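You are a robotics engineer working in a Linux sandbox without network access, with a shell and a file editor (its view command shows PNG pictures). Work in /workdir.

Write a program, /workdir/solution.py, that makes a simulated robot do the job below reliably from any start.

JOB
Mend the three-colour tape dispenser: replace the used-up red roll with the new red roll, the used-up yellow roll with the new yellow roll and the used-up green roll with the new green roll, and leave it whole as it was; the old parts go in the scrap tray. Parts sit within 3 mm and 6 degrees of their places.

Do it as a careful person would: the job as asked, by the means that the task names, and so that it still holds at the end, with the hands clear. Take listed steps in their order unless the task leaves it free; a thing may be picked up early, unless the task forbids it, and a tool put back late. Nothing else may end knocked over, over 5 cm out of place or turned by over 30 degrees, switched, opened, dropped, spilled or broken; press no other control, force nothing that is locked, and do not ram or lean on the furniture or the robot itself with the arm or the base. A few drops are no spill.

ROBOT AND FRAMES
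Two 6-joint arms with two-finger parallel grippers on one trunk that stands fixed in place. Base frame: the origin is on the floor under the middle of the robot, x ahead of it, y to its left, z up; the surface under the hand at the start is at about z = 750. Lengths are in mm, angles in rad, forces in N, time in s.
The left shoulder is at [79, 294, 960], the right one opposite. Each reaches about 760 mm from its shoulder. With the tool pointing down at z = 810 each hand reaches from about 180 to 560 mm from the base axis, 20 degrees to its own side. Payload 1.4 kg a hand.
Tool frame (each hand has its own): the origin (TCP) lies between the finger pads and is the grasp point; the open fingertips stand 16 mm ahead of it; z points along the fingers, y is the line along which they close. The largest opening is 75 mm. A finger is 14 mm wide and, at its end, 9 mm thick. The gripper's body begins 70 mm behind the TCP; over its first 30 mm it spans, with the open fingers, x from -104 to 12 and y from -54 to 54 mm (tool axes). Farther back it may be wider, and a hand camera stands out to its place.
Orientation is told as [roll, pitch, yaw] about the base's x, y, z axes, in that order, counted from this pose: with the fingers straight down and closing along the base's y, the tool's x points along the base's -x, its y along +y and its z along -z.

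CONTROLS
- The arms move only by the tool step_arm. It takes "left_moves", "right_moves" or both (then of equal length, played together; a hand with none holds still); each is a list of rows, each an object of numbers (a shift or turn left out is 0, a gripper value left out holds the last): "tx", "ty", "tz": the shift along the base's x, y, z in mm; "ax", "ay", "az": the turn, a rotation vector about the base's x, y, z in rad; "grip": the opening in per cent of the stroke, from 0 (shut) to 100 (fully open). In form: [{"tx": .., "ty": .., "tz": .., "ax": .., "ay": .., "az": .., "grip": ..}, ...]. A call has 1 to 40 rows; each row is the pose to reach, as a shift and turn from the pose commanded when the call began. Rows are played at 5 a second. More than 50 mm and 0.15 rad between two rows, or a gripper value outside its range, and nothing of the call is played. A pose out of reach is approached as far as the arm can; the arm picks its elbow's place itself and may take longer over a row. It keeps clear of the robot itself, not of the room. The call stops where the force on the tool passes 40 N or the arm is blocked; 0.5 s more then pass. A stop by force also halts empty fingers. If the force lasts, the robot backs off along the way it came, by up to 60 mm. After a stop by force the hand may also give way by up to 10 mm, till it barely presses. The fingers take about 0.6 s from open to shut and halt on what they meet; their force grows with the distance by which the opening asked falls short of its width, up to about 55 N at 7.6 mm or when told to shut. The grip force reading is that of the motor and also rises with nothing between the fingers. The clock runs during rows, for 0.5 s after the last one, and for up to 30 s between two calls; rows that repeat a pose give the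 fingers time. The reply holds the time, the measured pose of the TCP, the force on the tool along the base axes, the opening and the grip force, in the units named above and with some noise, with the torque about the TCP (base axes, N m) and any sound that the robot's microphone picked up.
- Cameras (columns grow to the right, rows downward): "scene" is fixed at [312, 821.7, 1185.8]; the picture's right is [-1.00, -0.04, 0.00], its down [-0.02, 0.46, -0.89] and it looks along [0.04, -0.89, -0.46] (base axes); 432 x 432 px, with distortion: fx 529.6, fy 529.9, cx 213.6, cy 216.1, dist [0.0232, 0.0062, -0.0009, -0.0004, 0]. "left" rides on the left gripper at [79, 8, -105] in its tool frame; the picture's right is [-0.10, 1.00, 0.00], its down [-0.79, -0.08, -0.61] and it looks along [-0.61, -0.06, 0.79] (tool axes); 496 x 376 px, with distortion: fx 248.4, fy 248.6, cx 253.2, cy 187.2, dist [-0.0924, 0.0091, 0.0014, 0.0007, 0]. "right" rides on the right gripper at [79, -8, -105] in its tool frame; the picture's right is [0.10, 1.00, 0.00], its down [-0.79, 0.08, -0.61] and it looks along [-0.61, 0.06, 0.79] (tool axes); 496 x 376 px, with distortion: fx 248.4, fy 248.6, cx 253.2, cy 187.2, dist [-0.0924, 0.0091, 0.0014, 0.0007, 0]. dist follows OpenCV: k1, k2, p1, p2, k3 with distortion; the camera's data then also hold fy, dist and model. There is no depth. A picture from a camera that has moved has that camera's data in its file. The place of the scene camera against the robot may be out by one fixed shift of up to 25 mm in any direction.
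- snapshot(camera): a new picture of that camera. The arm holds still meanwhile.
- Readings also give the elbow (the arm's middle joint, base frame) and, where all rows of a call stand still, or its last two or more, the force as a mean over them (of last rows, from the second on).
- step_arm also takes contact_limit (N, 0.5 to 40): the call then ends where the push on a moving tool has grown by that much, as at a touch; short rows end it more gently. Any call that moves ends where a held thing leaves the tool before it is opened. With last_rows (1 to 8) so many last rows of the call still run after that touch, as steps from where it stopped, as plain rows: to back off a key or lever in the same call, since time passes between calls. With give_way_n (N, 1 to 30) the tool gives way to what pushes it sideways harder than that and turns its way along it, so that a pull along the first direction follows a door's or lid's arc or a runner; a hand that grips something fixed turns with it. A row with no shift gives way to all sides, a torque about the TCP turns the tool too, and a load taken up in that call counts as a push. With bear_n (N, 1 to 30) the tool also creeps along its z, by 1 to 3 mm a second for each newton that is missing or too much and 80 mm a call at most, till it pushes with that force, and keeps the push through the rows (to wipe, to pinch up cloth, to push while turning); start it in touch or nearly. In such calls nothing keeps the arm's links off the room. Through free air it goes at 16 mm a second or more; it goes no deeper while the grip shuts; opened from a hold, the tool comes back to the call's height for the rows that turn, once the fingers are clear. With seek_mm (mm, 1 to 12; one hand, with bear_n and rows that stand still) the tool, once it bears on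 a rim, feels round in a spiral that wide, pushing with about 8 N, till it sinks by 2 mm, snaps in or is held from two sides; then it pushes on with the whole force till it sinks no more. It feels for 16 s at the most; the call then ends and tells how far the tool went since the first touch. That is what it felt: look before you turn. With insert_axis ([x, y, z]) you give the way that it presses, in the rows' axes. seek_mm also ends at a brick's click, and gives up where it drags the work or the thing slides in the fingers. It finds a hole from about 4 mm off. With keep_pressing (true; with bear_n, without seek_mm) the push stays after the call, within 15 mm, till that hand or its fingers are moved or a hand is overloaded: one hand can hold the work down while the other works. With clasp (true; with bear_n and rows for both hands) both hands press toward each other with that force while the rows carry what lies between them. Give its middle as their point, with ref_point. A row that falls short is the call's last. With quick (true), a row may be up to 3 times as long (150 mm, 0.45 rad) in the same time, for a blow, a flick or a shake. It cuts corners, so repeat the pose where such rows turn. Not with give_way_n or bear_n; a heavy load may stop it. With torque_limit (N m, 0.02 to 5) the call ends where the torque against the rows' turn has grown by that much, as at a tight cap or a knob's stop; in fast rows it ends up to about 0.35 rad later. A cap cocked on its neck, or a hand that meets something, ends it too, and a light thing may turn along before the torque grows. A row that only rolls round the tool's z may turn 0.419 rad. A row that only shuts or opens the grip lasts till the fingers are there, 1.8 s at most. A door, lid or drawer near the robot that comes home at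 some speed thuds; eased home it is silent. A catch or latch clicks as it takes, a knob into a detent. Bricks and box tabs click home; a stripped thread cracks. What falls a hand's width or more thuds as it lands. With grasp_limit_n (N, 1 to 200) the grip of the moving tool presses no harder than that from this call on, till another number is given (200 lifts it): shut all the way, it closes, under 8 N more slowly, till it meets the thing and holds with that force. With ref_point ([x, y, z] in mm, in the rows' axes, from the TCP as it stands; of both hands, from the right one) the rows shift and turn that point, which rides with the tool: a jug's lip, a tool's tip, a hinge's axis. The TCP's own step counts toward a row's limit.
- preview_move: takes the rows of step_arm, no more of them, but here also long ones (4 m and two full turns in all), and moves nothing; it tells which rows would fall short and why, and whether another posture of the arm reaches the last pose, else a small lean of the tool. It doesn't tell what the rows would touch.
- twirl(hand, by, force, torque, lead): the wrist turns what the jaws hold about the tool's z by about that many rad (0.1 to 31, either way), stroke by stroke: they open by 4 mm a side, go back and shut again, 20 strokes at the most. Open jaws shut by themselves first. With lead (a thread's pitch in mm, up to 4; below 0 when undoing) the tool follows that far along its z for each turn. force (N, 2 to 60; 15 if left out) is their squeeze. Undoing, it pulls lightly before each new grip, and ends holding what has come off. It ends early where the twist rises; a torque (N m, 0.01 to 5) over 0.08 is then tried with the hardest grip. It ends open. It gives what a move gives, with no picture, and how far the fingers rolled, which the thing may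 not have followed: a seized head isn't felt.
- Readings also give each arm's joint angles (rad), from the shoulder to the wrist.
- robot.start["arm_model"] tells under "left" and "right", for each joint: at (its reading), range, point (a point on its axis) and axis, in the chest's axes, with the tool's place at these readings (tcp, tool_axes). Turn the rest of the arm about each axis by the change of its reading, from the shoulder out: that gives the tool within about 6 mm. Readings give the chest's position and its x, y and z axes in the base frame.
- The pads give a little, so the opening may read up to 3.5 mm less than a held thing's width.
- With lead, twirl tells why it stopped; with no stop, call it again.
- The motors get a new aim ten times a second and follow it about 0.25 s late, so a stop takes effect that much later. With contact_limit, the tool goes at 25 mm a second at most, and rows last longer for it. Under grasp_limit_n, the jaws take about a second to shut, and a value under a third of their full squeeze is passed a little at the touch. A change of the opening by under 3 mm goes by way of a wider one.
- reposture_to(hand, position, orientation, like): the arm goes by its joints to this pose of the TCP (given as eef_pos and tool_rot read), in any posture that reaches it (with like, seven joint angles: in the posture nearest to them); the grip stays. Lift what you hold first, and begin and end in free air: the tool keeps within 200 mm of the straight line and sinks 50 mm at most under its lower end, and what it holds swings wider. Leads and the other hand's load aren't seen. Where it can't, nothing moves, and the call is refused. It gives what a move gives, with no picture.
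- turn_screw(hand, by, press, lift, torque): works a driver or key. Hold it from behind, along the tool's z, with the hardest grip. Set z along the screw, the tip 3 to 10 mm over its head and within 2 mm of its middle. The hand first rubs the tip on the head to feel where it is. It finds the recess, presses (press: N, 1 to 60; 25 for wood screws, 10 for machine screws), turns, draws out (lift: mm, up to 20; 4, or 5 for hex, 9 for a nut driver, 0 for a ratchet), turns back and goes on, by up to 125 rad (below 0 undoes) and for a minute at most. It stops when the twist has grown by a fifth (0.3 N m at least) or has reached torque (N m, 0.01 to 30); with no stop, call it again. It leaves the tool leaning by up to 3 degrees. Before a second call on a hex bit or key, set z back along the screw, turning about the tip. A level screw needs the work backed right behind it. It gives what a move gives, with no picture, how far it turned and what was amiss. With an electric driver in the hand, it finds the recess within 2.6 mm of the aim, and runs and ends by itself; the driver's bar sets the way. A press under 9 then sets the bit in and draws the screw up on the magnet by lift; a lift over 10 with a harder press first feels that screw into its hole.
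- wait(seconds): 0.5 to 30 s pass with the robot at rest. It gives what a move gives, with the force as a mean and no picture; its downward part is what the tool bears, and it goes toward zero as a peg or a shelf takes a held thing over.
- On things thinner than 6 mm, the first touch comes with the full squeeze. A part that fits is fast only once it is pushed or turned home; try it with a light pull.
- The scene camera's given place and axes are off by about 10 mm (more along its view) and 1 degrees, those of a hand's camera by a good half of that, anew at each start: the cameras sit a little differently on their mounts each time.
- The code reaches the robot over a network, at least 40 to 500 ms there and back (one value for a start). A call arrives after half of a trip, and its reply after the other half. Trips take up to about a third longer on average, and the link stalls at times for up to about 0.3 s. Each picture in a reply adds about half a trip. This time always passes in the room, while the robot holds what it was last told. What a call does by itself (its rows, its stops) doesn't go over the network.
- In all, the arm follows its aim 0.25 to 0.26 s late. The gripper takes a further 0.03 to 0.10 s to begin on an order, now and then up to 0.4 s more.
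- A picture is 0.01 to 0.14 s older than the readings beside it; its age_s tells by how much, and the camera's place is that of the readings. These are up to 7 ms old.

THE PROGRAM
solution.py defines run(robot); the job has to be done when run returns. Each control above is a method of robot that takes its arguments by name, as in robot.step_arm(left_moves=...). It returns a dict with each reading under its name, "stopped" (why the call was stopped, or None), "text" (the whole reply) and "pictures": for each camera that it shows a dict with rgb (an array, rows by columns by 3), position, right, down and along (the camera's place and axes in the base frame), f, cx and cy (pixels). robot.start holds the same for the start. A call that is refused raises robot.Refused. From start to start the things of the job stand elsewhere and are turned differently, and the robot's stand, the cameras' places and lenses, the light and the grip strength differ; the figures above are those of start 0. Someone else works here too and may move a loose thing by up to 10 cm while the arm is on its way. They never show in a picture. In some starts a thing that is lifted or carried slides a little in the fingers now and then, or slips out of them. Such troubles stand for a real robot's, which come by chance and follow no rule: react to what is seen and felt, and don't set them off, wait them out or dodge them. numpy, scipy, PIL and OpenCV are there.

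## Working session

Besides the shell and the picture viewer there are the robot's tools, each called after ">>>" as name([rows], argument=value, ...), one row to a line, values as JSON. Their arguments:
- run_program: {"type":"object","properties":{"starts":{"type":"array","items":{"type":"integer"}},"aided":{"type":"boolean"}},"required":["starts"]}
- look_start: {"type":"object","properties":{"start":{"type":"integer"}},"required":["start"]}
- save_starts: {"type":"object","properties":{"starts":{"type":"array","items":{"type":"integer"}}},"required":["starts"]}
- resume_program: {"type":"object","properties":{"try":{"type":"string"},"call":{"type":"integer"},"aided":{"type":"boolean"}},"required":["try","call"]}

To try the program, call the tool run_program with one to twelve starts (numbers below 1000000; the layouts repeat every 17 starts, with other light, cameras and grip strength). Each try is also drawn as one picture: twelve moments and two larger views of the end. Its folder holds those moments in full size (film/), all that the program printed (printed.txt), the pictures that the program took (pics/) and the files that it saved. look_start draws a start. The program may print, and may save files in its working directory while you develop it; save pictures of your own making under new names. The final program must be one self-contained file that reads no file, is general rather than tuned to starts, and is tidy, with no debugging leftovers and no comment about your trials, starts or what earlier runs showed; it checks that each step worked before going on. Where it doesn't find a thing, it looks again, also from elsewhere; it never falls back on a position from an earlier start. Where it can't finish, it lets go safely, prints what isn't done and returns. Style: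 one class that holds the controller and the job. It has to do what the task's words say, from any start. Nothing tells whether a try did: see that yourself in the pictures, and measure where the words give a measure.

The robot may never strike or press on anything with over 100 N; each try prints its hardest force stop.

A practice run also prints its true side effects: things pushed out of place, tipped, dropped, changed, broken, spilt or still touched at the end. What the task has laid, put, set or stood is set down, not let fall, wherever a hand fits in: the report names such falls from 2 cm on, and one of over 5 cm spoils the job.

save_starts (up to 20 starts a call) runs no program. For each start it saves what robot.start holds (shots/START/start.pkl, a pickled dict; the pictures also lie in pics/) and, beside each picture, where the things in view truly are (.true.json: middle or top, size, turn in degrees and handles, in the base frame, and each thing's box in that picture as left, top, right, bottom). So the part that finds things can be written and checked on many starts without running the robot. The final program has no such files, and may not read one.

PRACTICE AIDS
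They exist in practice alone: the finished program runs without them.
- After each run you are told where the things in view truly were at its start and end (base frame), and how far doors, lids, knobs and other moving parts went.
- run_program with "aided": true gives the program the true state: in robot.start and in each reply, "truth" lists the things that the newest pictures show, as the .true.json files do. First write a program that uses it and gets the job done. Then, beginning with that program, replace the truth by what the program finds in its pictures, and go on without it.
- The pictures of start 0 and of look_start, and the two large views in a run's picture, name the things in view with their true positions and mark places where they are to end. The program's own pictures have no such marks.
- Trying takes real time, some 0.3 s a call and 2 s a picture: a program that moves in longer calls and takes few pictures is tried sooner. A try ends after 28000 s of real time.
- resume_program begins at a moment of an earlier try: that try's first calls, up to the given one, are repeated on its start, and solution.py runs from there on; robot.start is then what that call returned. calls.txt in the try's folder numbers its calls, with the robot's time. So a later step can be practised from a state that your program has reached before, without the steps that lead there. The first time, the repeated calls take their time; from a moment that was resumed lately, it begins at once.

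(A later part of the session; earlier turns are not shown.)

```bash
cd /workdir; cat src/f_see.py
```

```text
    # ---------------------------------------------------------------------------- seeing

    def view_from(self, hand, picture):
        view = make_view(picture)
        view.hand, view.width = hand, hand.width
        view.q = solve(hand.arm, view.camera @ inverse(hand.mount))
        view.other = (hand.other.q, hand.other.width)
        return self.placed(view)

    def placed(self, view):
        """Give a hand's view its true place, and the hands that block it."""
        hand = view.hand
        view.camera = self.tool(hand, view.q) @ hand.camera
        other = inverse(view.camera) @ self.tool(hand.other, view.other[0])
        view.solids = (moved(inverse(hand.camera), hand_solids(view.width, 1.0)[:3])
                       + moved(other, hand_solids(view.other[1], 1.5)) + moved(inverse(view.camera), TRUNK[:1]))
        return view

    def snap(self, hand):
        return self.view_from(hand, self.robot.snapshot(camera=hand.name)["pictures"][hand.name])

    def look(self, hand):
        """Take a picture; measure what the hand holds, and learn the arm's errors where possible."""
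        view = self.snap(hand)
        hand.q, hand.read, hand.lead = view.q, forward(hand.arm, view.q)[0], np.zeros(6)
        blocked = []
        if hand.held:
            self.measure_held(hand, view)
            blocked = moved(inverse(hand.camera) @ hand.holds, solids_of(hand.held))
        view.solids += blocked
        view.dispenser = self.dispenser is not None and self.spot_dispenser(view, self.dispenser)
        if view.dispenser:
            self.learn(view, view.dispenser)
            self.placed(view).solids += blocked + moved(view.dispenser.T, DISPENSER_SOLIDS)
            self.dispenser = view.camera @ view.dispenser.T
        return view

    def measure_held(self, hand, view):
        """See how a thing lies between the pads; it may have slid or swung about them."""
        fits = []
        for swing in (0, -15, 15, -30, 30):
            guess = inverse(hand.camera) @ shift(Z * 10) @ spin(Y, swing) @ shift(Z * -10) @ hand.holds
            fits.append(fit(view, model_of(hand.held), guess, 12 if swing else 8, 0.15))
            if fits[0].score > 0.7:
                break
        found = max(fits, key=lambda f: f.score + 0.15 * (f is fits[0]))
        if found.score > 0.55:
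            hand.holds = self.between_pads(hand.camera @ found.T)

    def measure(self, view, model, guess, slack, play, keep=3):
        found = fit(view, model, inverse(view.camera) @ guess, slack, play, keep)
        found.place = view.camera @ found.T
        return found

    def best(self, view, model, guesses, slack, play, score, count):
        """The best of the fits from several guesses, if it is good enough."""
        fits = [self.measure(view, model, guess, slack, play, 2) for guess in guesses]
        return max((f for f in fits if f.score > score and f.count > count),
                   key=lambda f: f.score * f.count, default=None)

    def dispenser_model(self, _eye):
        filled = [moved(shift(X * BAY[colour]), solids_of(thing)) for colour, thing in self.bays.items() if thing]
        return DISPENSER_EDGES, sum(filled, DISPENSER_SOLIDS)

    def spot_dispenser(self, view, expected=None):
        found = None
        if expected is not None:
            found = self.best(view, self.dispenser_model, [expected], 10, 0.05, 0.66, 120)
        return found or self.best(view, self.dispenser_model, dispenser_guesses(view), 15, 0.08, 0.66, 200)

    def spot_tray(self, view):
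        return self.best(view, tray_model, tray_guesses(view), 20, 0.06, 0.7, 45)

    def strange(self, view, thing, places):
        """The places that the view cannot owe to the dispenser's labels or to other known things."""
        if thing.radius == DRUM:
            known = [(self.place_of(other)[:3, 3], 26) for other in self.things
                     if other is not thing and other.spindle is not None and self.place_of(other) is not None]
        else:
            known = [(apply(self.bay(thing.colour), label), 6) for label in LABELS]
            twin = (self.cores if thing.radius == ROLL else self.rolls)[thing.colour]
            known += [] if self.place_of(twin) is None else [(self.place_of(twin)[:3, 3], twin.radius)]
        eye = view.camera[:3, 3]
        return [place for place in places
                if all(norm(np.cross(at - eye, unit(place - eye))) > radius for at, radius in known)]

    def spot(self, view, thing, near, axes=ALL_AXES):
        """Find a thing however it has come to rest, with its spindle at home, pushed out or lost."""
        states = [thing.spindle] if thing.spindle is None or thing.radius == DRUM else [0, STANDS_OUT, None]
        places = sorted(self.strange(view, thing, patches(view, thing)), key=lambda place: norm(place - near))
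        eye, back, masks, fits = view.camera[:3, 3], inverse(view.camera), paint_masks(view, thing.colour), []
        for place, spindle in product(places[:4], states):
            parts, model = parts_of(thing.radius, spindle), round_model(thing.colour, thing.radius, spindle)
            starts = []
            for axis, floor in product(axes, (TABLE, TABLE + 14, TABLE + AXLE_HEIGHT)):
                at = eye + (place - eye) * (floor + resting_height(parts, axis) - eye[2]) / (place[2] - eye[2])
                if self.on_dispenser(at, 10 if floor > TABLE else -10) == (floor > TABLE):
                    if spindle is not None or axis[2] >= 0:
                        starts += sweep(view, model, back @ axis_pose(at, axis, X + Y / 3), 14, 1, rough=True)
            for start in sorted(starts, key=lambda start: -start.score)[:6]:
                found = track(view, model, start.T, 8, 0.25 if len(axes) > 1 else 0.05)
                found.paint = paint_match(view, masks, parts, found.T)
                found.place, found.spindle = view.camera @ found.T, spindle
                fits.append(found)
        self.fits = fits
        return max((f for f in fits if f.score > 0.6 and f.count > 35 and f.paint > 0.8),
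                   key=lambda f: f.score * f.count * f.paint ** 4, default=None)

    def on_dispenser(self, points, border=0):
        return (np.abs(apply(inverse(self.dispenser), points)[..., :2] - (0, 23)) < np.add((89, 77), border)).all(-1)

    def learn(self, view, found):
        """Update the joint errors from a sight of the dispenser, which stands level on the desk."""
        hand, loads = view.hand, joint_loads(view.hand.arm, view.q)
        moved_since = np.diag(np.r_[np.zeros(36), 60, 60, 0.4] ** 2)
        for doubt in (self.doubt, self.doubt + moved_since):
            belief = self.belief
            for _ in range(3):
                tool, points, axes = forward(hand.arm, view.q + joint_errors(belief[hand.terms], loads))
                seen = tool @ hand.camera @ found.T
                stands = pose(turn(Z * belief[38]), (*belief[36:38], TABLE + AXLE_HEIGHT))
                miss = difference(seen, stands)
                J = np.r_[np.cross(axes, seen[:3, 3] - points).T, axes.T]
                H = np.zeros((6, 39))
                H[:, hand.terms] = np.c_[J, J * loads, J * np.tanh(loads / 0.1)]
                H[[0, 1, 5], [36, 37, 38]] = -1
                axes = np.kron(np.eye(2), (tool @ hand.camera)[:3, :3])
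                S = (H @ doubt @ H.T + 4 * axes @ found.spread @ axes.T + J @ J.T * 0.0015 ** 2
                     + np.diag(np.repeat([0.5, 0.003], 3) ** 2))
                surprise = H @ (belief - self.belief) - miss
                gain = doubt @ H.T @ np.linalg.inv(S)
                belief = self.belief + gain @ surprise
            if surprise @ np.linalg.solve(S, surprise) < 40:
                self.belief, self.doubt = belief, doubt - gain @ S @ gain.T
                return

    def viewpoints(self, hand, target, distances):
        """Poses of a hand, high above the desk, from which its camera sees a point over the fingers."""
        heading = target - hand.arm.points[0]
        for yaw, lean, side in sorted(lattice((90, 45), (25, 25), (20, 20)).tolist(), key=norm):
            for distance in distances:
                T = (spin(Z, np.degrees(np.arctan2(heading[1], heading[0])) + yaw) @ pose(DOWN)
                     @ spin(X, side) @ spin(Y, -lean - 5))
                T = shift(target - apply(T @ hand.camera, unit([0, -0.3, 1]) * distance)) @ T
                far_aside = in_side_walls(apply(T, hand_points())).any()
                crowded = norm(T[:2, 3] - self.tool(hand.other)[:2, 3]) < 260
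                if self.lowest(hand, T) > SAFE_HEIGHT and not (far_aside or crowded) and self.reaches(hand, T):
                    yield T

    def look_around(self, point):
        """Views from above, first of a point and then ever farther from it; then all from elsewhere."""
        targets = sorted(lattice((130, 130), (420, 210), (0, 1)) + (400, 0, TABLE), key=lambda p: norm(p - point))
        for skip in (0, 12):
            for target in [np.r_[point[:2], TABLE]] + targets:
                for hand in sorted(self.hands, key=lambda h: norm(h.arm.points[0] - target) + 150 * bool(h.held)):
                    self.park(hand.other)
                    poses = list(islice(self.viewpoints(hand, target, (270, 340)), skip + 1))
                    if poses:
                        self.travel(hand, poses[-1])
                        yield self.look(hand)
                        break

    def locate(self, view, thing):
        """Note where a view shows a resting thing, and what has become of its spindle."""
        expected, found = thing.place, None
        if expected is not None:
            upright = expected[2, 0] > 0.99
            if upright:
                expected = axis_pose(expected[:3, 3], Z, expected[:3, 2])
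            found = self.measure(view, model_of(thing), expected, 16, 0.03 if upright else 0.15)
            found.spindle, thing.hint = thing.spindle, expected[:3, 3]
        if not (found and found.score > 0.62 and found.count > 30):
            found = self.spot(view, thing, thing.hint)
        if not found:
            return False
        axis = found.place[:3, 0] * (-1 if found.spindle is None and found.place[2, 0] < -0.5 else 1)
        thing.place = axis_pose(found.place[:3, 3], axis, Z + X / 9 if expected is None else expected[:3, 2])
        if found.spindle is None and thing.spindle is not None:
            self.spindles[thing.colour].hint = thing.place[:3, 3]
        thing.spindle, thing.fast = found.spindle, thing.fast and found.spindle == 0
        if thing.radius > DRUM and thing.fast and self.in_bay(thing.colour, thing.place):
            self.bays[thing.colour], thing.place = thing, None
        return True

    def search(self, thing):
        """Find a thing whose place is not known."""
        for view in self.look_around(thing.hint) if thing.missed < 2 else ():
            self.note_bare(view)
            if self.locate(view, thing):
                return
        thing.missed += 1
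        raise Trouble(f"the {thing.name} is nowhere to be seen")

    def find_tray(self):
        for view in self.look_around(self.left.arm.points[0] + X * 330 if self.tray is None else self.tray[:3, 3]):
            found = self.spot_tray(view)
            if found:
                return self.note_tray(view, found)
        raise Trouble("the scrap tray is nowhere to be seen")

    def follow_tray(self, view):
        found = self.measure(view, tray_model, self.tray, 20, 0.03)
        if found.score > 0.6:
            return self.note_tray(view, found)
        self.find_tray()
        raise Trouble("the scrap tray was not where it had been")

    def note_tray(self, view, found):
        """Note where the scrap tray is, and what lies in it."""
        before, along = self.tray, found.place[:3, 0] * (1, 1, 0)
        self.tray = axis_pose(found.place[:3, 3], along if before is None or along @ before[:3, 0] > 0 else -along, Z)
        self.tray[2, 3] = (self.tray[2, 3] + TABLE) / 2
        for core in self.cores.values():
            if core.done:
                core.place = self.tray @ inverse(before) @ core.place
                found = self.measure(view, model_of(core), core.place, 16, 0.15)
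                if found.score > 0.62 and found.count > 30:
                    core.place = found.place

    def calibrate(self, hand, views):
        """Look at the dispenser from unlike postures, to place the camera and learn the joints' errors."""
        middle = apply(self.dispenser, (0, 23, 0))
        choices = [(T, self.joints_for(hand, T)[0]) for T in self.viewpoints(hand, middle, (230, 320))]
        for _ in range(min(4, len(choices))):
            T, _ = max(choices, key=lambda c: min(norm((c[1] - v.q) * (2, 2, 1, 1, 1, 0.5)) for v in views))
            self.travel(hand, T)
            views.append(self.snap(hand))
        self.park(hand)
        views.append(self.snap(hand))
        fits = []
        for view in views:
            view.solids = []
            fits.append(fit(view, finger_model(view.width), inverse(hand.camera), 14, 0.008))
        fits = sorted(fits, key=lambda f: -f.score * f.count)[:3]
        hand.camera = inverse(blend(blend(fits[0].T, fits[1].T, 0.5), fits[-1].T, 1 / 3))
        for view in views:
            found = self.spot_dispenser(self.placed(view), self.dispenser)
            if found:
                self.learn(view, found)
                self.dispenser = self.placed(view).camera @ found.T

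    def note_bare(self, view):
        seen, bare = bare_cells(view)
        self.bare = np.clip(self.bare + 4.0 * bare - seen, -4, 8)

    def note_edges(self, view, thing):
        """Note what a close view shows beside a thing, where fingers might land."""
        view.solids = view.solids + moved(inverse(view.camera) @ thing.place, solids_of(thing))
        seen, sharp = sharp_cells(view)
        seen &= cells_near(thing.place[:3, 3], 70)
        self.edges[seen] = sharp[seen]

    def survey(self):
        """Find the dispenser, calibrate both arms on it, and note what else the views show."""
        pictures = self.robot.start["pictures"]
        views = {hand.name: [self.view_from(hand, pictures[hand.name])] for hand in self.hands}
        first = chain(views["right"], views["left"], [make_view(pictures["scene"])], self.look_around(X * 400))
        found = next(filter(None, map(self.spot_dispenser, first)), None)
        if not found:
            raise Trouble("the dispenser is nowhere to be seen")
        self.dispenser = found.place
        self.belief[36:] = *found.place[:2, 3], np.arctan2(found.place[1, 0], found.place[0, 0])
        self.park(self.left)
        for hand in (self.right, self.left):
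            self.calibrate(hand, views[hand.name])
        views = [self.placed(view) for view in views["left"] + views["right"]]

        def surest(fits):
            found = max(filter(None, fits), key=lambda f: f.score ** 2 * f.count / f.T[2, 3], default=None)
            return found and found.place
        self.tray = surest(self.spot_tray(view) for view in views)
        for roll in self.rolls.values():
            roll.place = surest(self.spot(view, roll, roll.hint, [Z]) for view in views)
        for view in views:
            self.note_bare(view)
```

```bash
cd /workdir; cat src/g_plan.py
```

```text
    # ---------------------------------------------------------------------------- planning

    def bay(self, colour):
        return self.dispenser @ shift(X * BAY[colour])

    def in_bay(self, colour, place):
        bay = self.bay(colour)
        return apart(place, bay)[0] < 3 and angle(place[:3, 0], bay[:3, 0]) < 6

    def place_of(self, thing):
        return self.bay(thing.colour) if self.bays[thing.colour] is thing else thing.place

    def relief(self, but=None):
        """How high things other than the dispenser may stand on each cell of the desk."""
        heights = np.where(self.bare > 0, 0.0, 35.0)
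        cells = np.dstack([CELLS, np.full(heights.shape, TABLE)])
        heights[self.on_dispenser(cells, 11)] = 12
        if self.tray is not None:
            beyond = (np.abs(apply(inverse(self.tray), cells)[..., :2]) - TRAY.half).max(2)
            heights[beyond < 10] = TRAY.rim
            heights[beyond < -10] = 0
        if but and but.place is not None:
            heights[cells_near(but.place[:3, 3], max(but.radius, 20) + 11)] = 0
            heights[(bridged(self.edges) | (self.bumps > 0)) & ~cells_near(but.place[:3, 3], but.radius + 1)] = 35
        for thing in self.things:
            if thing.place is not None and thing is not but:
                heights[cells_near(thing.place[:3, 3], max(thing.radius, 20) + 6)] = 2 * (thing.place[2, 3] - TABLE) + 4
        return np.maximum(heights, 1.5 * cv2.GaussianBlur(heights, (0, 0), 3))

    @staticmethod
    def crowding(T, width, heights):
        """How much of a hand that closes on this width dips into what may stand on the desk."""
        points = apply(T, np.r_[hand_points(width + SPARE), hand_points(width)])
        below = heights[cell_of(points)]
        return np.maximum(0, TABLE + below + 4 - points[:, 2])[below > 1].sum() / 5

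    def plan(self, hand, place, grips, width, heights):
        """The reachable tool pose, with one of these grips on a round thing at this place, that
        keeps the hand clearest of all around it and the arm most at ease; None if there is none."""
        outline, walls = hand_points(width + SPARE), moved(self.dispenser, self.dispenser_model(None)[1][:14])
        floor, options = min(TABLE + TRAY.floor, place[2, 3] - HALF), []
        surroundings = place[:3, 3] + lattice((40, 20), (0, 1), (0, 1))
        for rank, grip in enumerate(grips):
            poses = place @ ROLLED[::1 if from_side(grip) else 3] @ inverse(grip)
            for T, q in zip(poses, solve(hand.arm, poses)):
                if T[2, 2] > -0.6 or abs(T[2, 1]) > 0.5 or margin(hand.arm, q) < REACH_MARGIN:
                    continue
                points = apply(T, outline)
                room = clearance(points, walls)
                if room > -1.5 and points[:, 2].min() > floor + 1:
                    eye = apply(T, hand.camera[:3, 3]) + Z * HOVER
                    hidden = (entry(surroundings - eye, moved(shift(-eye), TRUNK)[0]) < 1).mean()
                    strain = 15 * abs(q[5]) + 150 * max(0, 0.9 - q[2]) + 200 * max(0, 0.3 - margin(hand.arm, q))
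                    cost = (self.crowding(T, width, heights) + strain + 12 * rank + 25 * max(0, 5 - room)
                            + 150 * abs(T[2, 1]) + 4 * max(0, 25 - clearance(points, TRUNK)) + 300 * hidden
                            + 12 * in_side_walls(points, place).sum())
                    options.append(Record(T=T, grip=grip, width=width, room=room, cost=cost))
        options.sort(key=lambda option: option.cost)
        return next((option for option in options if self.reaches(hand, option.T, 45)), None)

    def plan_pick(self, hand, thing, grips):
        return self.plan(hand, self.place_of(thing), grips, 2 * thing.radius, self.relief(thing))

    def plan_thread(self, roll, grips):
        return self.plan(self.right, roll.place @ shift(X * STANDS_OUT), grips, 2 * COLLAR, self.relief(roll))

    def plan_seat(self, roll, grips):
        return self.plan(self.left, self.bay(roll.colour), grips, 2 * ROLL, self.relief())

    @staticmethod
    def good_grips(planner, roll, grips):
        """The grips with which a later step is about as easy as it can be, the best first."""
        plans = [plan for plan in (planner(roll, [grip]) for grip in grips) if plan]
        costs = [plan.cost + 2 * rank for rank, plan in enumerate(plans)]
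        return [plans[k].grip for k in np.argsort(costs) if costs[k] < min(costs) + 40]

    def rests(self, hand, point, headings):
        """The poses in which what a hand holds can rest on a point."""
        if not from_side(hand.holds):
            return [axis_pose(point + Z * HALF, Z, X)]
        height = hand.held.radius + (hand.held.radius == DRUM)
        return [shift(point + Z * height) @ spin(Z, heading) for heading in headings]

    def scrap_spot(self):
        """A free place in the scrap tray for what the left hand holds, in the tray's frame."""
        hand, heights, options = self.left, self.relief(), []
        others = [core.place[:2, 3] for core in self.cores.values() if core.place is not None]
        for point in lattice((52, 26), (26, 26), (0, 1)) + Z * TRAY.floor:
            room = min([norm(apply(self.tray, point)[:2] - other) for other in others], default=99)
            for place in self.rests(hand, point, range(0, 360, 45)) if room > 36 else ():
                plan = self.plan(hand, self.tray @ place, [hand.holds], 2 * CORE, heights)
                if plan:
                    options.append((plan.cost - min(room, 70) - 0.3 * abs(point[0]), place))
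        if not options:
            raise Trouble("no free place in the scrap tray is in reach")
        return min(options, key=lambda option: option[0])[1]

    def free_spot(self, hand):
        """A bare place for what a hand holds, where the hand that will need it can take it."""
        thing, heights = hand.held, self.relief()
        user, grips = (self.left, self.side_grips(thing)[:2]) if from_side(hand.holds) else (self.right, TOP_GRIPS[:3])
        room = cv2.distanceTransform(np.uint8(heights < 15), cv2.DIST_L2, 5) * CELL
        corners = apply(self.dispenser, lattice((89, 89), (77, 77), (0, 1)) + (0, 23, 0))
        stretch = np.max([np.linalg.norm(CELLS - h.arm.points[0][:2], axis=2) for h in (hand, user)], 0)
        merit = np.minimum(room, 65) - 0.25 * np.maximum(stretch - 450, 0)
        merit[(room < thing.radius + 10) | (CELLS[..., 0] < max(corners[:, 0].min() + 40, 260))] = -np.inf
        merit[np.abs(CELLS[..., 1]) > 340] = -np.inf
        if self.tray is not None:
            merit[cells_near(self.tray[:3, 3], 100)] = -np.inf
        for _ in range(15):
            cell = np.unravel_index(merit.argmax(), merit.shape)
            if merit[cell] == -np.inf:
                break
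            options = []
            for place in self.rests(hand, np.r_[CELLS[cell], TABLE], range(0, 360, 30)):
                plans = [self.plan(h, place, g, 2 * thing.radius, heights)
                         for h, g in ((hand, [hand.holds]), (user, grips))]
                if all(plans):
                    options.append((plans[0].cost + plans[1].cost, place))
            if options:
                return min(options, key=lambda option: option[0])[1]
            merit[cells_near(CELLS[cell], 30)] = -np.inf
        raise Trouble(f"there is no free place for the {thing.name}")

    @staticmethod
    def side_grips(thing):
        return {DRUM: DRUM_GRIPS, CORE: CORE_GRIPS, ROLL: ROLL_GRIPS}[thing.radius]

    @staticmethod
    def end_grips(thing):
        return COLLAR_GRIPS if thing.radius == DRUM else TOP_GRIPS

    def meeting(self, holder, grips, width):
        """Where in the air to hold a thing, and the other hand's pose in that thing's frame for one
        of these grips, with the fingers of both hands between each other; None if they don't fit."""
        taker, own, pairs = holder.other, inverse(holder.holds), {}
        for rank, grip in enumerate(grips):
            for T in ROLLED @ inverse(grip):
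                if abs(T[:3, 1] @ own[:3, 1]) < 0.5:
                    room = min(hands_apart(own, holder.width, T, width + spare) for spare in (0, SPARE))
                    kind = (np.cross(T[:3, 1], own[:3, 1])[0] > 0, grip[0, 0] > 0)
                    if room > -2.5 and min(room, 6) - rank / 3 > pairs.get(kind, [-np.inf])[0]:
                        pairs[kind] = min(room, 6) - rank / 3, T
        now = self.tool(holder) @ holder.holds
        places = np.r_[(IN_THE_AIR[:, None] @ ROLLED[::3]).reshape(-1, 4, 4), [now]]
        heights = cv2.blur(self.relief(), (25, 25))[cell_of(places[:, :3, 3])]
        corners, options = np.concatenate(hand_parts(STROKE)), []
        for room, T in pairs.values():
            poses = [(holder, places @ own), (taker, places @ T), (taker, places @ T @ shift(BACK * 80))]
            ease = np.min([margin(hand.arm, solve(hand.arm, P)) for hand, P in poses], 0)
            low = np.min([(P[:, 2, :3] @ corners.T).min(1) + P[:, 2, 3] for _, P in poses], 0)
            spread = sum(SIDE[hand.name] * (P[:, 1, :3] @ hand.arm.wrist + P[:, 1, 3]) for hand, P in poses[:2])
            merit = (100 * np.minimum(ease, 0.5) + 0.15 * np.minimum(spread, 200) + 8 * room - 0.5 * heights
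                     - 10 * (poses[0][1][:, 2, 2] + poses[1][1][:, 2, 2]) + 3 * (places[:, :3, :3] * now[:3, :3]).sum((1, 2)))
            merit[-1] += 20
            merit[(ease < REACH_MARGIN) | (low < SAFE_HEIGHT) | (spread < 60) | (places[:, 2, 0] < 0.2)] = -np.inf
            options += [(merit[k], places[k], T) for k in np.argsort(-merit)[:20] if merit[k] > -np.inf]
        plans = []
        for merit, place, T in options:
            if self.reaches(holder, place @ own) and all(
                    self.reaches(taker, place @ T @ shift(BACK * gap)) for gap in (0, 80)):
                read = [forward(hand.arm, self.joints_for(hand, place @ P)[0])[0] for hand, P in ((holder, own), (taker, T))]
                plans.append(Record(place=place, T=T, merit=merit + 6 * min(0, bodies_apart(*read) - 2)))
        return max(plans, key=lambda plan: plan.merit, default=None)
```

```bash
cd /workdir; cat src/h_job.py
```

```text
    # ---------------------------------------------------------------------------- handling

    def sight(self, hand, thing):
        """Look at a resting thing, and note where it is now."""
        view = self.look(hand)
        if self.bays[thing.colour] is thing:
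            self.need_dispenser(view)
        elif not self.locate(view, thing):
            thing.place = None
            raise Trouble(f"the {thing.name} is not where it was")
        elif thing.place is not None and not self.in_tray(thing):
            self.note_edges(view, thing)

    def need_dispenser(self, view):
        if not view.dispenser:
            self.recover()
            if not any(other.dispenser for other in self.look_around(self.dispenser[:3, 3])):
                raise Trouble("the dispenser is nowhere to be seen")
            raise Trouble("the dispenser was not where it had been")

    def over(self, hand, thing, planner, opening=None):
        """Go above a resting thing and look at it; gives the plan, fitted to what was seen."""
        self.park(hand.other)
        plan = planner()
        for attempt in range(4):
            if not plan:
                raise Trouble(f"the {thing.name} is out of the {hand.name} hand's reach")
            before = self.place_of(thing)
            self.travel(hand, shift(Z * HOVER) @ plan.T, opening)
            self.sight(hand, thing)
            change, heights, fresh = self.place_of(thing) @ inverse(before), self.relief(thing), planner()
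            plan.T = change @ plan.T
            stayed = apart(self.place_of(thing), before)[0] < 18 and norm(turn_of(change)) < 0.2
            gain = fresh and self.crowding(plan.T, plan.width, heights) - self.crowding(fresh.T, plan.width, heights)
            if stayed and (not fresh or gain < 40 or attempt > 1):
                return plan
            plan = fresh
        raise Trouble(f"the {thing.name} does not stay in its place")

    def pick(self, hand, thing, grips):
        width = 2 * thing.radius
        plan = self.over(hand, thing, lambda: self.plan_pick(hand, thing, grips), width + SPARE)
        self.approach(hand, plan.T, (26, 14, 6, 0))
        self.settle(hand, plan.T, 1.2, 3)
        if apart(self.tool(hand), plan.T)[0] > 5 or not self.shut(hand, thing.force, width):
            for side in (-1, 1) if hand.width > width else ():
                self.bumps[cells_near(apply(plan.T, (0, side * (thing.radius + 8), 12)), 7)] = 1
            raise Trouble(f"the {hand.name} hand does not get hold of the {thing.name}")
        self.take(hand, thing, self.place_of(thing))
        if thing.spindle and not from_side(hand.holds):
            thing.spindle = 0
        self.withdraw(hand)
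        self.look(hand)

    def above(self, hand, place):
        """Carry a thing to above a place and look; gives the place as the hand will have it."""
        self.park(hand.other)
        plan = self.plan(hand, place, [hand.holds], hand.width, self.relief())
        if not plan:
            raise Trouble(f"a place is out of the {hand.name} hand's reach")
        self.travel(hand, shift(Z * 55) @ plan.T)
        return plan.T @ plan.grip, self.look(hand)

    def put_down(self, hand, place):
        thing = hand.held
        self.approach(hand, place @ inverse(hand.holds), (26, 14, 6, 1))
        if thing.spindle is not None and not from_side(hand.holds):
            self.settle(hand, shift(Z * 1.5) @ place @ inverse(hand.holds), 3, 2)
            thing.spindle, thing.fast = STANDS_OUT, False
        self.open(hand, hand.width + SPARE)
        thing.place = place
        self.withdraw(hand)

    def set_aside(self, hand):
        self.put_down(hand, self.above(hand, self.free_spot(hand))[0])

    def meet(self, holder, plan, opening):
        """Bring the free hand to what the other holds; gives that thing's place."""
        taker, thing = holder.other, holder.held
        if max(apart(plan.place, self.tool(holder) @ holder.holds)) > 0.01:
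            self.park(taker)
            self.travel(holder, plan.place @ inverse(holder.holds))
            self.look(holder)
        place = self.tool(holder) @ holder.holds
        way = (place @ plan.T)[:3, :3] @ BACK
        self.travel(taker, shift(way * 80) @ place @ plan.T, opening)
        for gaps, slack in (((), 16), ((45, 26), 5)):
            self.approach(taker, place @ plan.T, gaps, way)
            found = self.measure(self.look(taker), model_of(thing), place, slack, 0.04)
            if found.score > 0.5:
                place = found.place
            elif not gaps:
                raise Trouble(f"the {taker.name} hand does not see the {thing.name}")
        self.approach(taker, place @ plan.T, (19, 12, 6, 0), way)
        self.settle(taker, place @ plan.T, 1.5, 2)
        return place

    def back_off(self, hand):
        self.withdraw(hand, self.tool(hand)[:3, :3] @ BACK, 80)

    def hand_over(self, giver, grips):
        """Pass a thing to the other hand, if that can take it with one of these grips."""
        taker, thing = giver.other, giver.held
        width = girth(thing, grips[0])
        plan = not taker.held and self.meeting(giver, grips, width)
        if not plan:
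            return False
        place = self.meet(giver, plan, width + SPARE)
        if not self.shut(taker, thing.force, width):
            raise Trouble(f"the {taker.name} hand closed to {taker.width} mm at the {thing.name}")
        self.take(taker, thing, place)
        self.open(giver, giver.width + 10)
        self.back_off(giver)
        self.look(taker)
        return True

    def obtain(self, thing, hand, grips, suits):
        """Get a thing into a hand with a grip that suits, by way of the other hand or the desk if need be."""
        other = hand.other
        if not grips:
            raise Trouble(f"no grip on the {thing.name} will do")
        for _ in range(7):
            if hand.held is thing and suits(hand.holds):
                return
            if other.held is thing and not hand.held:
                if not self.hand_over(other, grips):
                    self.set_aside(other)
                continue
            taker, choice = (hand, None) if hand.held else self.taker_for(thing, hand, grips)
            if not taker.held:
                self.pick(taker, thing, choice)
            elif not ((taker.held is thing or taker.held.radius == DRUM and not from_side(taker.holds))
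                      and self.hand_over(taker, self.counter_grips(taker.held, taker.holds))):
                self.set_aside(taker)
        raise Trouble(f"the {hand.name} hand does not get a good grip on the {thing.name}")

    def counter_grips(self, thing, grip):
        return self.end_grips(thing) if from_side(grip) else self.side_grips(thing)

    def taker_for(self, thing, hand, grips):
        """Which hand should pick a thing up, and how, if it is wanted in this hand with these grips."""
        if self.place_of(thing) is None:
            self.search(thing)
        every = self.side_grips(thing) + self.end_grips(thing)
        for taker, choice in ((hand, grips), (hand.other, self.counter_grips(thing, grips[0])),
                              (hand, every), (hand.other, every)):
            if self.plan_pick(taker, thing, choice):
                return taker, choice
        thing.hint, thing.place = self.place_of(thing)[:3, 3], None
        raise Trouble(f"the {thing.name} lies where neither hand can take it")

    # ---------------------------------------------------------------------------- the job

    def ready_roll(self, roll):
        """Make sure that a new roll stands where the right hand can work on it."""
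        held = any(hand.held is roll for hand in self.hands)
        if roll.place is None and not held:
            self.search(roll)
        if held or roll.place[2, 0] < 0.98 or not self.plan_thread(roll, COLLAR_GRIPS):
            by_left = self.left.held is roll or not held and self.plan_pick(self.left, roll, TOP_GRIPS)
            hand = self.left if by_left else self.right
            self.obtain(roll, hand, TOP_GRIPS, lambda grip: not from_side(grip))
            self.set_aside(hand)

    def draw_spindle(self, colour):
        """The left hand lifts the used-up roll out of its bay; the right draws the spindle from it."""
        core, spindle, roll = self.cores[colour], self.spindles[colour], self.rolls[colour]
        self.ready_roll(roll)
        self.obtain(core, self.left, CORE_GRIPS, from_side)
        hand = self.right
        plan = self.meeting(self.left, self.good_grips(self.plan_thread, roll, COLLAR_GRIPS), 2 * COLLAR)
        if not plan:
            self.set_aside(self.left)
            raise Trouble(f"the fingers do not fit round the collar of the {spindle.name}")
        place = self.meet(self.left, plan, 2 * COLLAR + 12)
        for back in (1.5, 3, 5, None):
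            if self.shut(hand, core.force, 2 * COLLAR):
                break
            if back is None or hand.width < 2 * COLLAR:
                raise Trouble(f"the right hand closed to {hand.width} mm at the {spindle.name}")
            self.open(hand, 2 * COLLAR + 10)
            self.settle(hand, place @ shift(X * back) @ plan.T, 0.8)
        self.shut(hand, spindle.force, 2 * COLLAR)
        self.take(hand, spindle, place)
        start = self.tool(hand)
        for distance in (24, 60):
            self.line(hand, shift(place[:3, 0] * distance) @ start, 4)
        core.spindle = None
        self.look(self.left)

    def scrap(self, colour):
        """Lay the used-up roll in the scrap tray, and see that it is there."""
        hand, core = self.left, self.cores[colour]
        if self.tray is None:
            self.find_tray()
        if self.left.held is not core and self.right.held is not core and core.place is None:
            self.search(core)
        if not self.in_tray(core):
            self.obtain(core, hand, CORE_GRIPS + TOP_GRIPS, lambda grip: True)
            place, view = self.above(hand, self.tray @ self.scrap_spot())
            place = inverse(self.tray) @ place
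            self.follow_tray(view)
            place = self.tray @ place
            if any(other.done and apart(other.place, place)[0] < 34 for other in self.cores.values()):
                raise Trouble("the place in the scrap tray is taken")
            self.put_down(hand, place)
            self.sight(hand, core)
        core.done = self.in_tray(core)

    def in_tray(self, thing):
        if thing.place is None or self.tray is None:
            return False
        local = apply(inverse(self.tray), thing.place[:3, 3])
        return (np.abs(local[:2]) < TRAY.half - 8).all() and local[2] < 35

    def thread(self, colour):
        """Put the spindle into the new roll, nose first, till its pin stands on the desk."""
        hand, spindle, roll = self.right, self.spindles[colour], self.rolls[colour]
        self.ready_roll(roll)
        self.obtain(spindle, hand, self.good_grips(self.plan_thread, roll, COLLAR_GRIPS),
                    lambda grip: self.plan_thread(roll, [grip]))
        plan = self.over(hand, roll, lambda: self.plan_thread(roll, [hand.holds]))
        attitude = (plan.T @ plan.grip)[:3, :3]

        def aim():
            return pose(attitude, roll.place[:3, 3] + Z * STANDS_OUT) @ inverse(hand.holds)
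        self.approach(hand, aim(), (38, 29))
        self.sight(hand, roll)
        self.approach(hand, aim(), (25, 22, 19, 16, 12, 6, 1))
        if not self.settle(hand, shift(Z) @ aim(), 3, 2):
            raise Trouble(f"the {spindle.name} does not go into the new roll")
        self.open(hand, 2 * COLLAR + SPARE)
        roll.spindle = STANDS_OUT
        self.withdraw(hand, distance=30)

    def push_home(self, roll):
        """The right fingertips push on the collar till the spindle snaps into the roll."""
        plan = self.meeting(self.left, PUSH_GRIPS, 0)
        if not plan:
            raise Trouble(f"the spindle in the {roll.name} is out of reach")
        plan.T, self.sounds = shift(X * (roll.spindle + 2)) @ plan.T, ""
        place = self.meet(self.left, plan, 11)
        for depth in range(8, 45 + int(roll.spindle), 7):
            if "snap" not in self.sounds:
                self.line(self.right, place @ shift(X * -depth) @ plan.T, 4)
        roll.spindle, roll.fast = 0, True
        self.back_off(self.right)
        self.look(self.left)

    def seat(self, colour):
        """Lower the new roll with its spindle into the bay, and see that it sits there."""
        hand, roll = self.left, self.rolls[colour]
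        self.obtain(roll, hand, self.good_grips(self.plan_seat, roll, ROLL_GRIPS),
                    lambda grip: self.plan_seat(roll, [grip]))
        if not roll.fast:
            return self.push_home(roll)
        before = self.bay(colour)
        place, view = self.above(hand, before)
        self.need_dispenser(view)
        if apart(before, self.bay(colour))[0] > 15:
            raise Trouble("the dispenser is not where it was")

        def aim(along):
            return self.bay(colour) @ shift(X * along) @ inverse(before) @ place @ inverse(hand.holds)
        self.approach(hand, aim(-2.5), (46, 38))
        self.look(hand)
        # The collar passes the wall with room to spare, then slides down on it to let the nose in.
        self.approach(hand, aim(-2.5), (33, 29, 24))
        self.approach(hand, aim(3), (23, 21))
        self.approach(hand, aim(1), (17, 12, 6, 0))
        if not any(self.settle(hand, aim(along), 1.2, 2) for along in (0.5, -2, 3)):
            raise Trouble(f"the {roll.name} does not go into its bay")
        self.open(hand, 2 * ROLL + 12)
        self.bays[colour] = roll
        self.withdraw(hand)
        self.inspect(roll, self.look(hand))

    def inspect(self, roll, view):
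        """See whether a new roll sits in its bay within 3 mm and 6 degrees."""
        bay = self.bay(roll.colour)
        found = self.measure(view, model_of(roll), bay, 10, 0.1)
        roll.done = found.score > 0.5 and self.in_bay(roll.colour, found.place)
        if not roll.done:
            self.bays[roll.colour], roll.hint = None, bay[:3, 3]
            roll.place = found.place if found.score > 0.5 else None
            raise Trouble(f"the {roll.name} does not sit in its bay")

    def recover(self):
        """After trouble: feel what the hands still hold, and get them clear."""
        for hand in self.hands:
            with suppress(Trouble):
                self.send(hand, [hand.read] * 3)
        for hand in self.hands:
            if hand.held and hand.width < hand.gripped - 6:
                hand.held.hint, hand.held = self.tool(hand)[:3, 3], None
        for hand in sorted(self.hands, key=lambda hand: bool(hand.held)):
            core = hand.held and self.cores[hand.held.colour]
            if core and hand.held.radius == DRUM and core.spindle is not None:
                hand.held = None if hand.other.held is core else core
            with suppress(Trouble):
                if not hand.held:
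                    self.open(hand, min(hand.width + 12, STROKE))
                if apart(self.tool(hand), self.tool(hand.other))[0] < 70:
                    self.back_off(hand)
                elif self.lowest(hand, self.tool(hand)) < TABLE + 60:
                    self.withdraw(hand)

    def renew(self, colour):
        """Take the steps that one colour still needs, each up to a few times."""
        core, roll, tries = self.cores[colour], self.rolls[colour], Counter()
        while not (core.done and roll.done):
            if core.spindle is not None:
                step = self.draw_spindle
            elif not core.done and tries["scrap"] < TRIES and (self.left.held is core or not self.right.held):
                step = self.scrap
            else:
                step = self.thread if roll.spindle is None else self.seat
            tries[step.__name__] += 1
            if tries[step.__name__] > TRIES or roll.done and step != self.scrap:
                return
            try:
                step(colour)
            except Trouble as trouble:
                print(trouble)
                self.recover()

    def let_go(self):
        """Set down whatever the hands still hold, and take them away."""
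        for hand in self.hands * 2:
            with suppress(Trouble):
                if hand.held:
                    self.set_aside(hand)
                self.park(hand)

    def mend(self):
        try:
            self.survey()
            for colour in COLOURS * 2:
                self.renew(colour)
                self.let_go()
        except Trouble as trouble:
            print(trouble)
            self.recover()
        for thing in [*self.cores.values(), *self.rolls.values()]:
            if not thing.done:
                print(f"Not done: the {thing.name} is not in {'its bay' if thing.radius == ROLL else 'the scrap tray'}.")


def run(robot):
    Mender(robot).mend()
```

```bash
cd /workdir; ./S 24:6 70
```

```text
024_start6 ['[606 t1101] UNFINISHED', '[606 t1101] cpu 191.62243481800002'] collar ++++ inspect ['0.85 1.1mm 1.8deg', '0.91 1.7mm 1.7deg', '0.99 5.1mm 2.2deg', '0.92 6.9mm 2.0deg', '0.90 13.1mm 3.0deg', '0.93 11.1mm 2.1deg']
   thread red                |[74 t163] approach right to 1 err [-0.4 0.5 6.9] q3 2.43
   thread red                |[76 t165] settle right 2 calls err [ 4.7 -2.4 -4.6] 1.1deg False
   thread red                |[76 t165] RECOVER the spindle of the red roll does not go into the new roll
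   thread red                |[82 t174] held spindle of the red roll 0.59/33 [ 6.6 -0.4 25.1] ax[-12 -5 -99] was [-1.4 0.7 31.7] ax[ -1 0 -100] w 28.4
   thread red                |[82 t174] measure v82 0.89/63 [ 176.5 -457.2 759.5] ax[ 0 0 100] off [-14.7 4.9 -0.9] 0.2deg
   thread red                |[85 t179] held spindle of the red roll 0.00/0 [ 6.4 -0.1 25.3] ax[-34 0 -94] was [ 6.4 -0.1 25.3] ax[-34 0 -94] w 28.4
   thread red                |[85 t179] measure v85 0.00/0 [ 176.5 -457.2 759.5] ax[ 0 0 100] off [ 0. -0. 0.] 0.0deg
   thread red                |[85 t179] spot v85 new red roll none None
   thread red                |[85 t179] RECOVER the new red roll is not where it was
   search new red roll       |[89 t186] == search new red roll
   search new red roll       |[91 t189] spot v91 new red roll none None
   search new red roll       |[93 t192] spot v93 new red roll FOUND [ 177.1 -454.7 759.4] ax[ 0 -1 100] sp None 0.87/118 paint 0.97
   meet left                 |[117 t243] measure v117 0.46/17 [400.5 38.2 905.9] ax[-24 -91 35] off [0.8 1.6 0.5] 0.0deg
   meet left                 |[141 t282] approach right to 1 err [-0.6 -0.3 5.9] q3 2.27
   pick right new red roll   |[148 t290] measure v148 0.51/63 [ 173.9 -456.5 760.7] ax[ 0 0 100] off [-1.4 -0.5 -0.7] 0.3deg
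   pick right new red roll   |[148 t290] spot v148 new red roll none [ 174. -456.5 760.5] ax[ 0 -1 100] sp 15.0 0.50/61 paint 0.74
   pick right new red roll   |[148 t290] RECOVER the new red roll is not where it was
   search new red roll       |[153 t301] == search new red roll
   search new red roll       |[155 t303] spot v155 new red roll FOUND [ 167.2 -453.3 773.5] ax[ 39 -17 91] sp 15.0 0.79/59 paint 0.86
   pick right new red roll   |[157 t310] measure v157 0.63/89 [ 175.7 -456.6 758.1] ax[ 44 -16 88] off [ 8.5 -3.3 -15.4] 3.5deg
   pick right new red roll   |[161 t317] approach right to 0 err [0.4 0.2 5.1] q3 2.06
   pick right new red roll   |[164 t321] settle right 3 calls err [ 1.3 -0.4 3.4] 0.5deg False
   pick right new red roll   |[168 t326] held new red roll 0.35/52 [ 1.6 1.2 12.5] ax[ -1 8 -100] was [-1.6 -0. 14.4] ax[ 0 0 -100] w 53.7
   meet right                |[169 t332] !! step_arm None ['right hand out of reach, approached as far as the arm can: row 9 (row 9: joint 4 at its end (1 is at the shoulder); shor
   meet right                |[170 t337] !! step_arm None ['heard: thud, thud']
   meet right                |[176 t358] held new red roll 0.35/55 [ 0.1 0.1 12.8] ax[ -3 1 -100] was [-1.6 -0. 14.4] ax[ 0 0 -100] w 53.6
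   meet right                |[178 t365] measure v178 0.22/14 [393.3 29.9 904.6] ax[-69 -22 69] off [-2.7 2.6 5.3] 0.4deg
   meet right                |[178 t365] RECOVER the left hand does not see the new red roll
   set_aside right           |[182 t374] == set_aside right
   put_down right            |[187 t387] !! step_arm stopped in row 11 (right hand): the arm was blocked (hand on something outside); the commanded pose is now the measured one []
   set_aside right           |[187 t387] == set_aside right
   meet right                |[270 t550] measure v270 0.00/0 [331.6 107.1 901.3] ax[-23 -41 88] off [ 1.7 -0.1 0.2] 0.0deg
   meet right                |[384 t751] measure v384 0.00/0 [333. 107.1 901.8] ax[-24 -41 88] off [ 0. 0. -0.] 0.0deg
   seat green                |[408 t800] settle left 0 calls err [-0.9 -2. 8.3] 1.5deg True
   seat green                |[415 t809] approach left to 24 err [ 1.2 -1.3 6.4] q3 1.16
   pick left new red roll    |[436 t842] settle left 3 calls err [-1.1 0.7 -3.1] 0.2deg False
   meet left                 |[441 t851] held new red roll 0.50/81 [-1. -0.1 5.8] ax[-92 1 39] was [-1.4 -0.2 6.1] ax[-92 0 38] w 51.9
   meet left                 |[490 t941] held new red roll 0.52/75 [-3.2 -0.1 7.5] ax[ 96 -1 -28] was [-3.2 -0.1 7.7] ax[ 96 0 -28] w 51.3
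   seat red                  |[493 t955] settle left 0 calls err [-1. -4.1 10.3] 1.4deg True
   inspect new red roll      |[509 t974] RECOVER the new red roll does not sit in its bay
   inspect new red roll      |[541 t1015] RECOVER the new red roll does not sit in its bay
   inspect new red roll      |[575 t1061] RECOVER the new red roll does not sit in its bay
   inspect new red roll      |[606 t1101] RECOVER the new red roll does not sit in its bay
   inspect new red roll      |[606 t1101] ABORT too many recoveries
```

```bash
cd /workdir; ./L 24:6 1 110
```

```text
[0 t0] == survey
[23 t56] dispenser [343.2 -53.9 794.6] ax[-28  96  -1] [344. -54. 795.] tray [355.3 178.6 749.7] ax[98 17  0] [355. 173. 762.]
[23 t56] red [ 188.3 -457.3  761.8] [ 186. -455.  759.]
[23 t56] yellow [ 332.7 -231.2  756.3] [ 328. -231.  759.]
[23 t56] green [ 434.3 -229.2  756.1] [ 429. -230.  759.]
[23 t56] == draw_spindle red
[23 t56] == pick left used-up red roll
[29 t83]   approach left to 0 err [-0.6 -0.3  1.1] q3 1.94
[31 t85]   settle left 2 calls err [-0.2 -0.6 -0.6] 0.1deg True
[32 t87]   shut left for 34.0 w 33.6 True other moved 
[34 t89]   held used-up red roll 0.88/98 [ 1.6 -0.1  9.3] ax[ 91  -1 -42] was [1.3 0.  8. ] ax[ 92   0 -39] w 33.6
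[34 t89]   meeting ('[400.  30. 905.] ax[-54 -54  64]', 'room 4.1 body 11.8 grip', '[ 0.   0.  26.2] ax[   0    0 -100]', 'q', array([0.4, 0.5, 1.5, 0.9, 1.3, 1.4]), arra
[34 t89] == meet left
[37 t99]   held used-up red roll 0.96/96 [ 1.6 -0.2  9.2] ax[ 91   0 -41] was [ 1.6 -0.1  9.3] ax[ 91   0 -42] w 33.6
[39 t103]   measure v39 0.80/64 [398.6  31.1 909.9] ax[-55 -57  61] off [ 0.3 -0.7  2.1] 1.0deg
[41 t107]   approach right to 26 err [0.2 0.5 0.6] q3 2.20
[42 t107]   measure v42 0.82/75 [397.9  29.7 912. ] ax[-56 -57  61] off [-0.7 -1.4  2.1] 0.5deg
[46 t113]   approach right to 0 err [-0.1 -1.2  0.9] q3 2.19
[47 t115]   shut right for 30.0 w 28.9 True other moved [0.2 0.1 0. ]
[48 t116]   shut right for 30.0 w 28.6 True other moved [0.2 0.1 0. ]
[49 t118] !! step_arm None ['heard: pop']
[51 t121]   held used-up red roll 0.68/89 [ 1.9 -0.2  9.1] ax[ 93   0 -36] was [ 1.6 -0.2  9.2] ax[ 91   0 -41] w 33.6
[51 t121] == scrap red
[54 t134]   held used-up red roll 0.76/100 [ 2.6 -0.1  8.4] ax[ 93   0 -37] was [ 1.9 -0.2  9.1] ax[ 93   0 -36] w 33.6
[54 t134]   measure v54 1.00/51 [353.6 179.  746.5] ax[98 18  0] off [-1.7  0.4 -3.2] 0.4deg
[54 t134] == put_down left
[58 t140]   approach left to 1 err [-1.3 -0.3 -1.1] q3 2.11
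[61 t143]   measure v61 0.86/135 [404.8 184.4 769.5] ax[-98 -18   2] off [ 0.  -4.   0.3] 1.1deg
[61 t143] == thread red
[64 t150]   held spindle of the red roll 0.84/37 [-0.2  0.8 30.2] ax[  -1   -6 -100] was [ 2.  -0.  26.3] ax[  -1    0 -100] w 28.6
[64 t150]   measure v64 0.91/94 [ 191.1 -461.8  759.8] ax[ -1   0 100] off [ 2.8 -4.5 -2. ] 0.5deg
[66 t154]   approach right to 29 err [ 2.  -2.5  0.7] q3 2.37
[67 t154]   held spindle of the red roll 0.77/34 [-1.4  0.7 31.7] ax[  -1   -5 -100] was [-0.2  0.8 30.2] ax[  -1    0 -100] w 28.6
[67 t154]   measure v67 0.83/100 [ 191.2 -462.1  760.4] ax[  0   1 100] off [ 0.1 -0.3  0.6] 0.5deg
[74 t163]   approach right to 1 err [-0.4  0.5  6.9] q3 2.43
[76 t165]   settle right 2 calls err [ 4.7 -2.4 -4.6] 1.1deg False
[76 t165] RECOVER the spindle of the red roll does not go into the new roll
[76 t165]   truth [('ribbed spindle', [184.0, -457.0, 778.0], 159), ('red roll', [180.0, -456.0, 759.0], 0), ('yellow roll', [328.0, -231.0, 759.0], 0), ('green roll', [4
[80 t171]   holds [(None, 59.6), ('spindle of the red roll', 28.4)]
[80 t171] == thread red
[82 t174]   held spindle of the red roll 0.59/33 [ 6.6 -0.4 25.1] ax[-12  -5 -99] was [-1.4  0.7 31.7] ax[  -1    0 -100] w 28.4
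[82 t174]   measure v82 0.89/63 [ 176.5 -457.2  759.5] ax[  0   0 100] off [-14.7   4.9  -0.9] 0.2deg
[84 t179]   approach right to 29 err [-0.5  0.3  0. ] q3 2.68
[85 t179]   held spindle of the red roll 0.00/0 [ 6.4 -0.1 25.3] ax[-34   0 -94] was [ 6.4 -0.1 25.3] ax[-34   0 -94] w 28.4
[85 t179]   measure v85 0.00/0 [ 176.5 -457.2  759.5] ax[  0   0 100] off [ 0. -0.  0.] 0.0deg
[85 t179]   spot v85 new red roll none None
[85 t179] RECOVER the new red roll is not where it was
[85 t179]   truth [('ribbed spindle', [170.0, -451.0, 803.0], 177), ('red roll', [172.0, -450.0, 759.0], 0), ('yellow roll', [328.0, -231.0, 759.0], 0), ('green roll', [4
[89 t186]   holds [(None, 71.6), ('spindle of the red roll', 28.4)]
[89 t186] == thread red
[89 t186] == search new red roll
[91 t189]   held spindle of the red roll 0.98/51 [ 6.9 -0.2 24.6] ax[-35   1 -94] was [ 6.4 -0.1 25.3] ax[-34   0 -94] w 28.4
[91 t189]   spot v91 new red roll none None
[93 t192]   held spindle of the red roll 0.92/48 [ 6.8 -0.1 24.8] ax[-35   1 -94] was [ 6.9 -0.2 24.6] ax[-35   0 -94] w 28.4
[93 t192]   spot v93 new red roll FOUND [ 177.1 -454.7  759.4] ax[  0  -1 100] sp None 0.87/118 paint 0.97
[93 t192] == hand_over right
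[93 t192]   meeting ('[400.  30. 905.] ax[ 24 -91  34]', 'room 6.1 body 32.2 grip', '[-5.   0.  13.4] ax[-83   0  56]', 'q', array([ 0.4,  0.5,  2. , -0.2,  0.6,  1.1]), 
[93 t192] == meet right
[96 t204]   held spindle of the red roll 0.69/36 [ 7.6  0.  23.8] ax[-34   1 -94] was [ 6.8 -0.1 24.8] ax[-35   0 -94] w 28.4
[98 t212]   measure v98 0.74/48 [400.7  23.7 902.4] ax[ 24 -91  34] off [-0.1 -2.  -2.7] 1.4deg
[100 t216]   approach left to 26 err [-0.9 -0.6 -0.4] q3 1.71
[101 t216]   measure v101 0.65/42 [400.7  22.3 903.3] ax[ 25 -92  32] off [-0.  -1.3  0.9] 1.3deg
[105 t221]   approach left to 0 err [-0.7  0.  -0.3] q3 1.77
[106 t224]   shut left for 25.0 w 23.4 True other moved [-0.6  0.2  0.4]
[109 t227]   held spindle of the red roll 0.93/27 [-7.2 -0.7 12.2] ax[-83   0  56] was [-7.  -0.  11.8] ax[-83   0  56] w 23.4
[109 t227] == hand_over left
[109 t227]   meeting ('[400.  30. 905.] ax[-24 -91  34]', 'room 6.6 body 20.3 grip', '[-1.5  0.  27.3] ax[ 16   0 -99]', 'q', array([ 0.4,  0.3,  2. ,  0.3,  0.7, -1.2]),
[109 t227] == meet left
[112 t235]   held spindle of the red roll 0.96/26 [-7.8 -0.6 13. ] ax[-83   0  55] was [-7.2 -0.7 12.2] ax[-83   0  56] w 23.4
[114 t239]   measure v114 0.73/22 [399.7  36.6 905.4] ax[-24 -91  35] off [2.3 8.9 0.8] 0.0deg
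[116 t243]   approach right to 26 err [1.7 0.2 0.7] q3 1.94
[117 t243]   measure v117 0.46/17 [400.5  38.2 905.9] ax[-24 -91  35] off [0.8 1.6 0.5] 0.0deg
[121 t249]   approach right to 0 err [-0.4 -1.6 -1.8] q3 1.97
[123 t251]   settle right 2 calls err [ 0.2 -1.1 -1.8] 0.4deg True
[124 t253]   shut right for 30.0 w 29.1 True other moved [-0.1  0.   0. ]
[127 t256]   held spindle of the red roll 0.82/28 [-2.3 -0.8 27.9] ax[ 22   5 -98] was [-0.7 -0.  26.2] ax[ 16   0 -99] w 29.1
[131 t270]   held spindle of the red roll 0.96/26 [-2.6  0.3 28.3] ax[ 20  -3 -98] was [-2.3 -0.8 27.9] ax[ 22   0 -98] w 29.1
[131 t270]   measure v131 0.88/56 [ 175.8 -455.4  760. ] ax[  0   0 100] off [-1.2 -0.6  0.6] 0.3deg
[133 t273]   approach right to 29 err [-0.1  0.6 -2.4] q3 2.25
[134 t273]   held spindle of the red roll 0.77/24 [-3.8 -0.4 29.9] ax[ 20   2 -98] was [-2.6  0.3 28.3] ax[ 20   0 -98] w 29.1
[134 t273]   measure v134 0.90/45 [ 175.3 -456.   761.4] ax[  0   0 100] off [-0.5 -0.7  1.4] 0.1deg
[141 t282]   approach right to 1 err [-0.6 -0.3  5.9] q3 2.27
[143 t285]   settle right 2 calls err [ 1.6 -1.6  3.3] 0.2deg True
[146 t288] == seat red
[146 t288] == pick right new red roll
[148 t290]   measure v148 0.51/63 [ 173.9 -456.5  760.7] ax[  0   0 100] off [-1.4 -0.5 -0.7] 0.3deg
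[148 t290]   spot v148 new red roll none [ 174.  -456.5  760.5] ax[  0  -1 100] sp 15.0 0.50/61 paint 0.74
[148 t290] RECOVER the new red roll is not where it was
[148 t290]   truth [('ribbed spindle', [176.0, -451.0, 779.0], 150), ('red roll', [171.0, -449.0, 759.0], 0), ('yellow roll', [328.0, -231.0, 759.0], 0), ('green roll', [
[153 t301]   holds [(None, 45.7), (None, 75.0)]
[153 t301] == seat red
[153 t301] == search new red roll
[155 t303]   spot v155 new red roll FOUND [ 167.2 -453.3  773.5] ax[ 39 -17  91] sp 15.0 0.79/59 paint 0.86
[155 t303] == pick right new red roll
[157 t310]   measure v157 0.63/89 [ 175.7 -456.6  758.1] ax[ 44 -16  88] off [  8.5  -3.3 -15.4] 3.5deg
[161 t317]   approach right to 0 err [0.4 0.2 5.1] q3 2.06
[164 t321]   settle right 3 calls err [ 1.3 -0.4  3.4] 0.5deg False
[165 t323]   shut right for 54.0 w 53.7 True other moved 
[168 t326]   held new red roll 0.35/52 [ 1.6  1.2 12.5] ax[  -1    8 -100] was [-1.6 -0.  14.4] ax[   0    0 -100] w 53.7
[168 t326] == hand_over right
[168 t326]   meeting ('[400.  30. 905.] ax[-43 -25  87]', 'room 4.9 body 10.8 grip', '[-2.9  0.   9.8] ax[ 96   0 -28]', 'q', array([0.8, 0.4, 1.6, 0.6, 1.7, 0.7]), array
[168 t326] == meet right
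[169 t332] !! step_arm None ['right hand out of reach, approached as far as the arm can: row 9 (row 9: joint 4 at its end (1 is at the shoulder); short by 14.0 mm and 0.0
[170 t337] !! step_arm None ['heard: thud, thud']
[175 t358]   settle right 5 calls err [-0.8 -3.  -4. ] 0.7deg True
[176 t358]   held new red roll 0.35/55 [ 0.1  0.1 12.8] ax[  -3    1 -100] was [-1.6 -0.  14.4] ax[   0    0 -100] w 53.6
[178 t365]   measure v178 0.22/14 [393.3  29.9 904.6] ax[-69 -22  69] off [-2.7  2.6  5.3] 0.4deg
[178 t365] RECOVER the left hand does not see the new red roll
[178 t365]   truth [('ribbed spindle', [208.0, -182.0, 764.0], 96), ('red roll', [398.0, 24.0, 901.0], 78), ('yellow roll', [328.0, -231.0, 759.0], 0), ('green roll', [42
[181 t370]   holds [(None, 74.9), ('new red roll', 53.6)]
```

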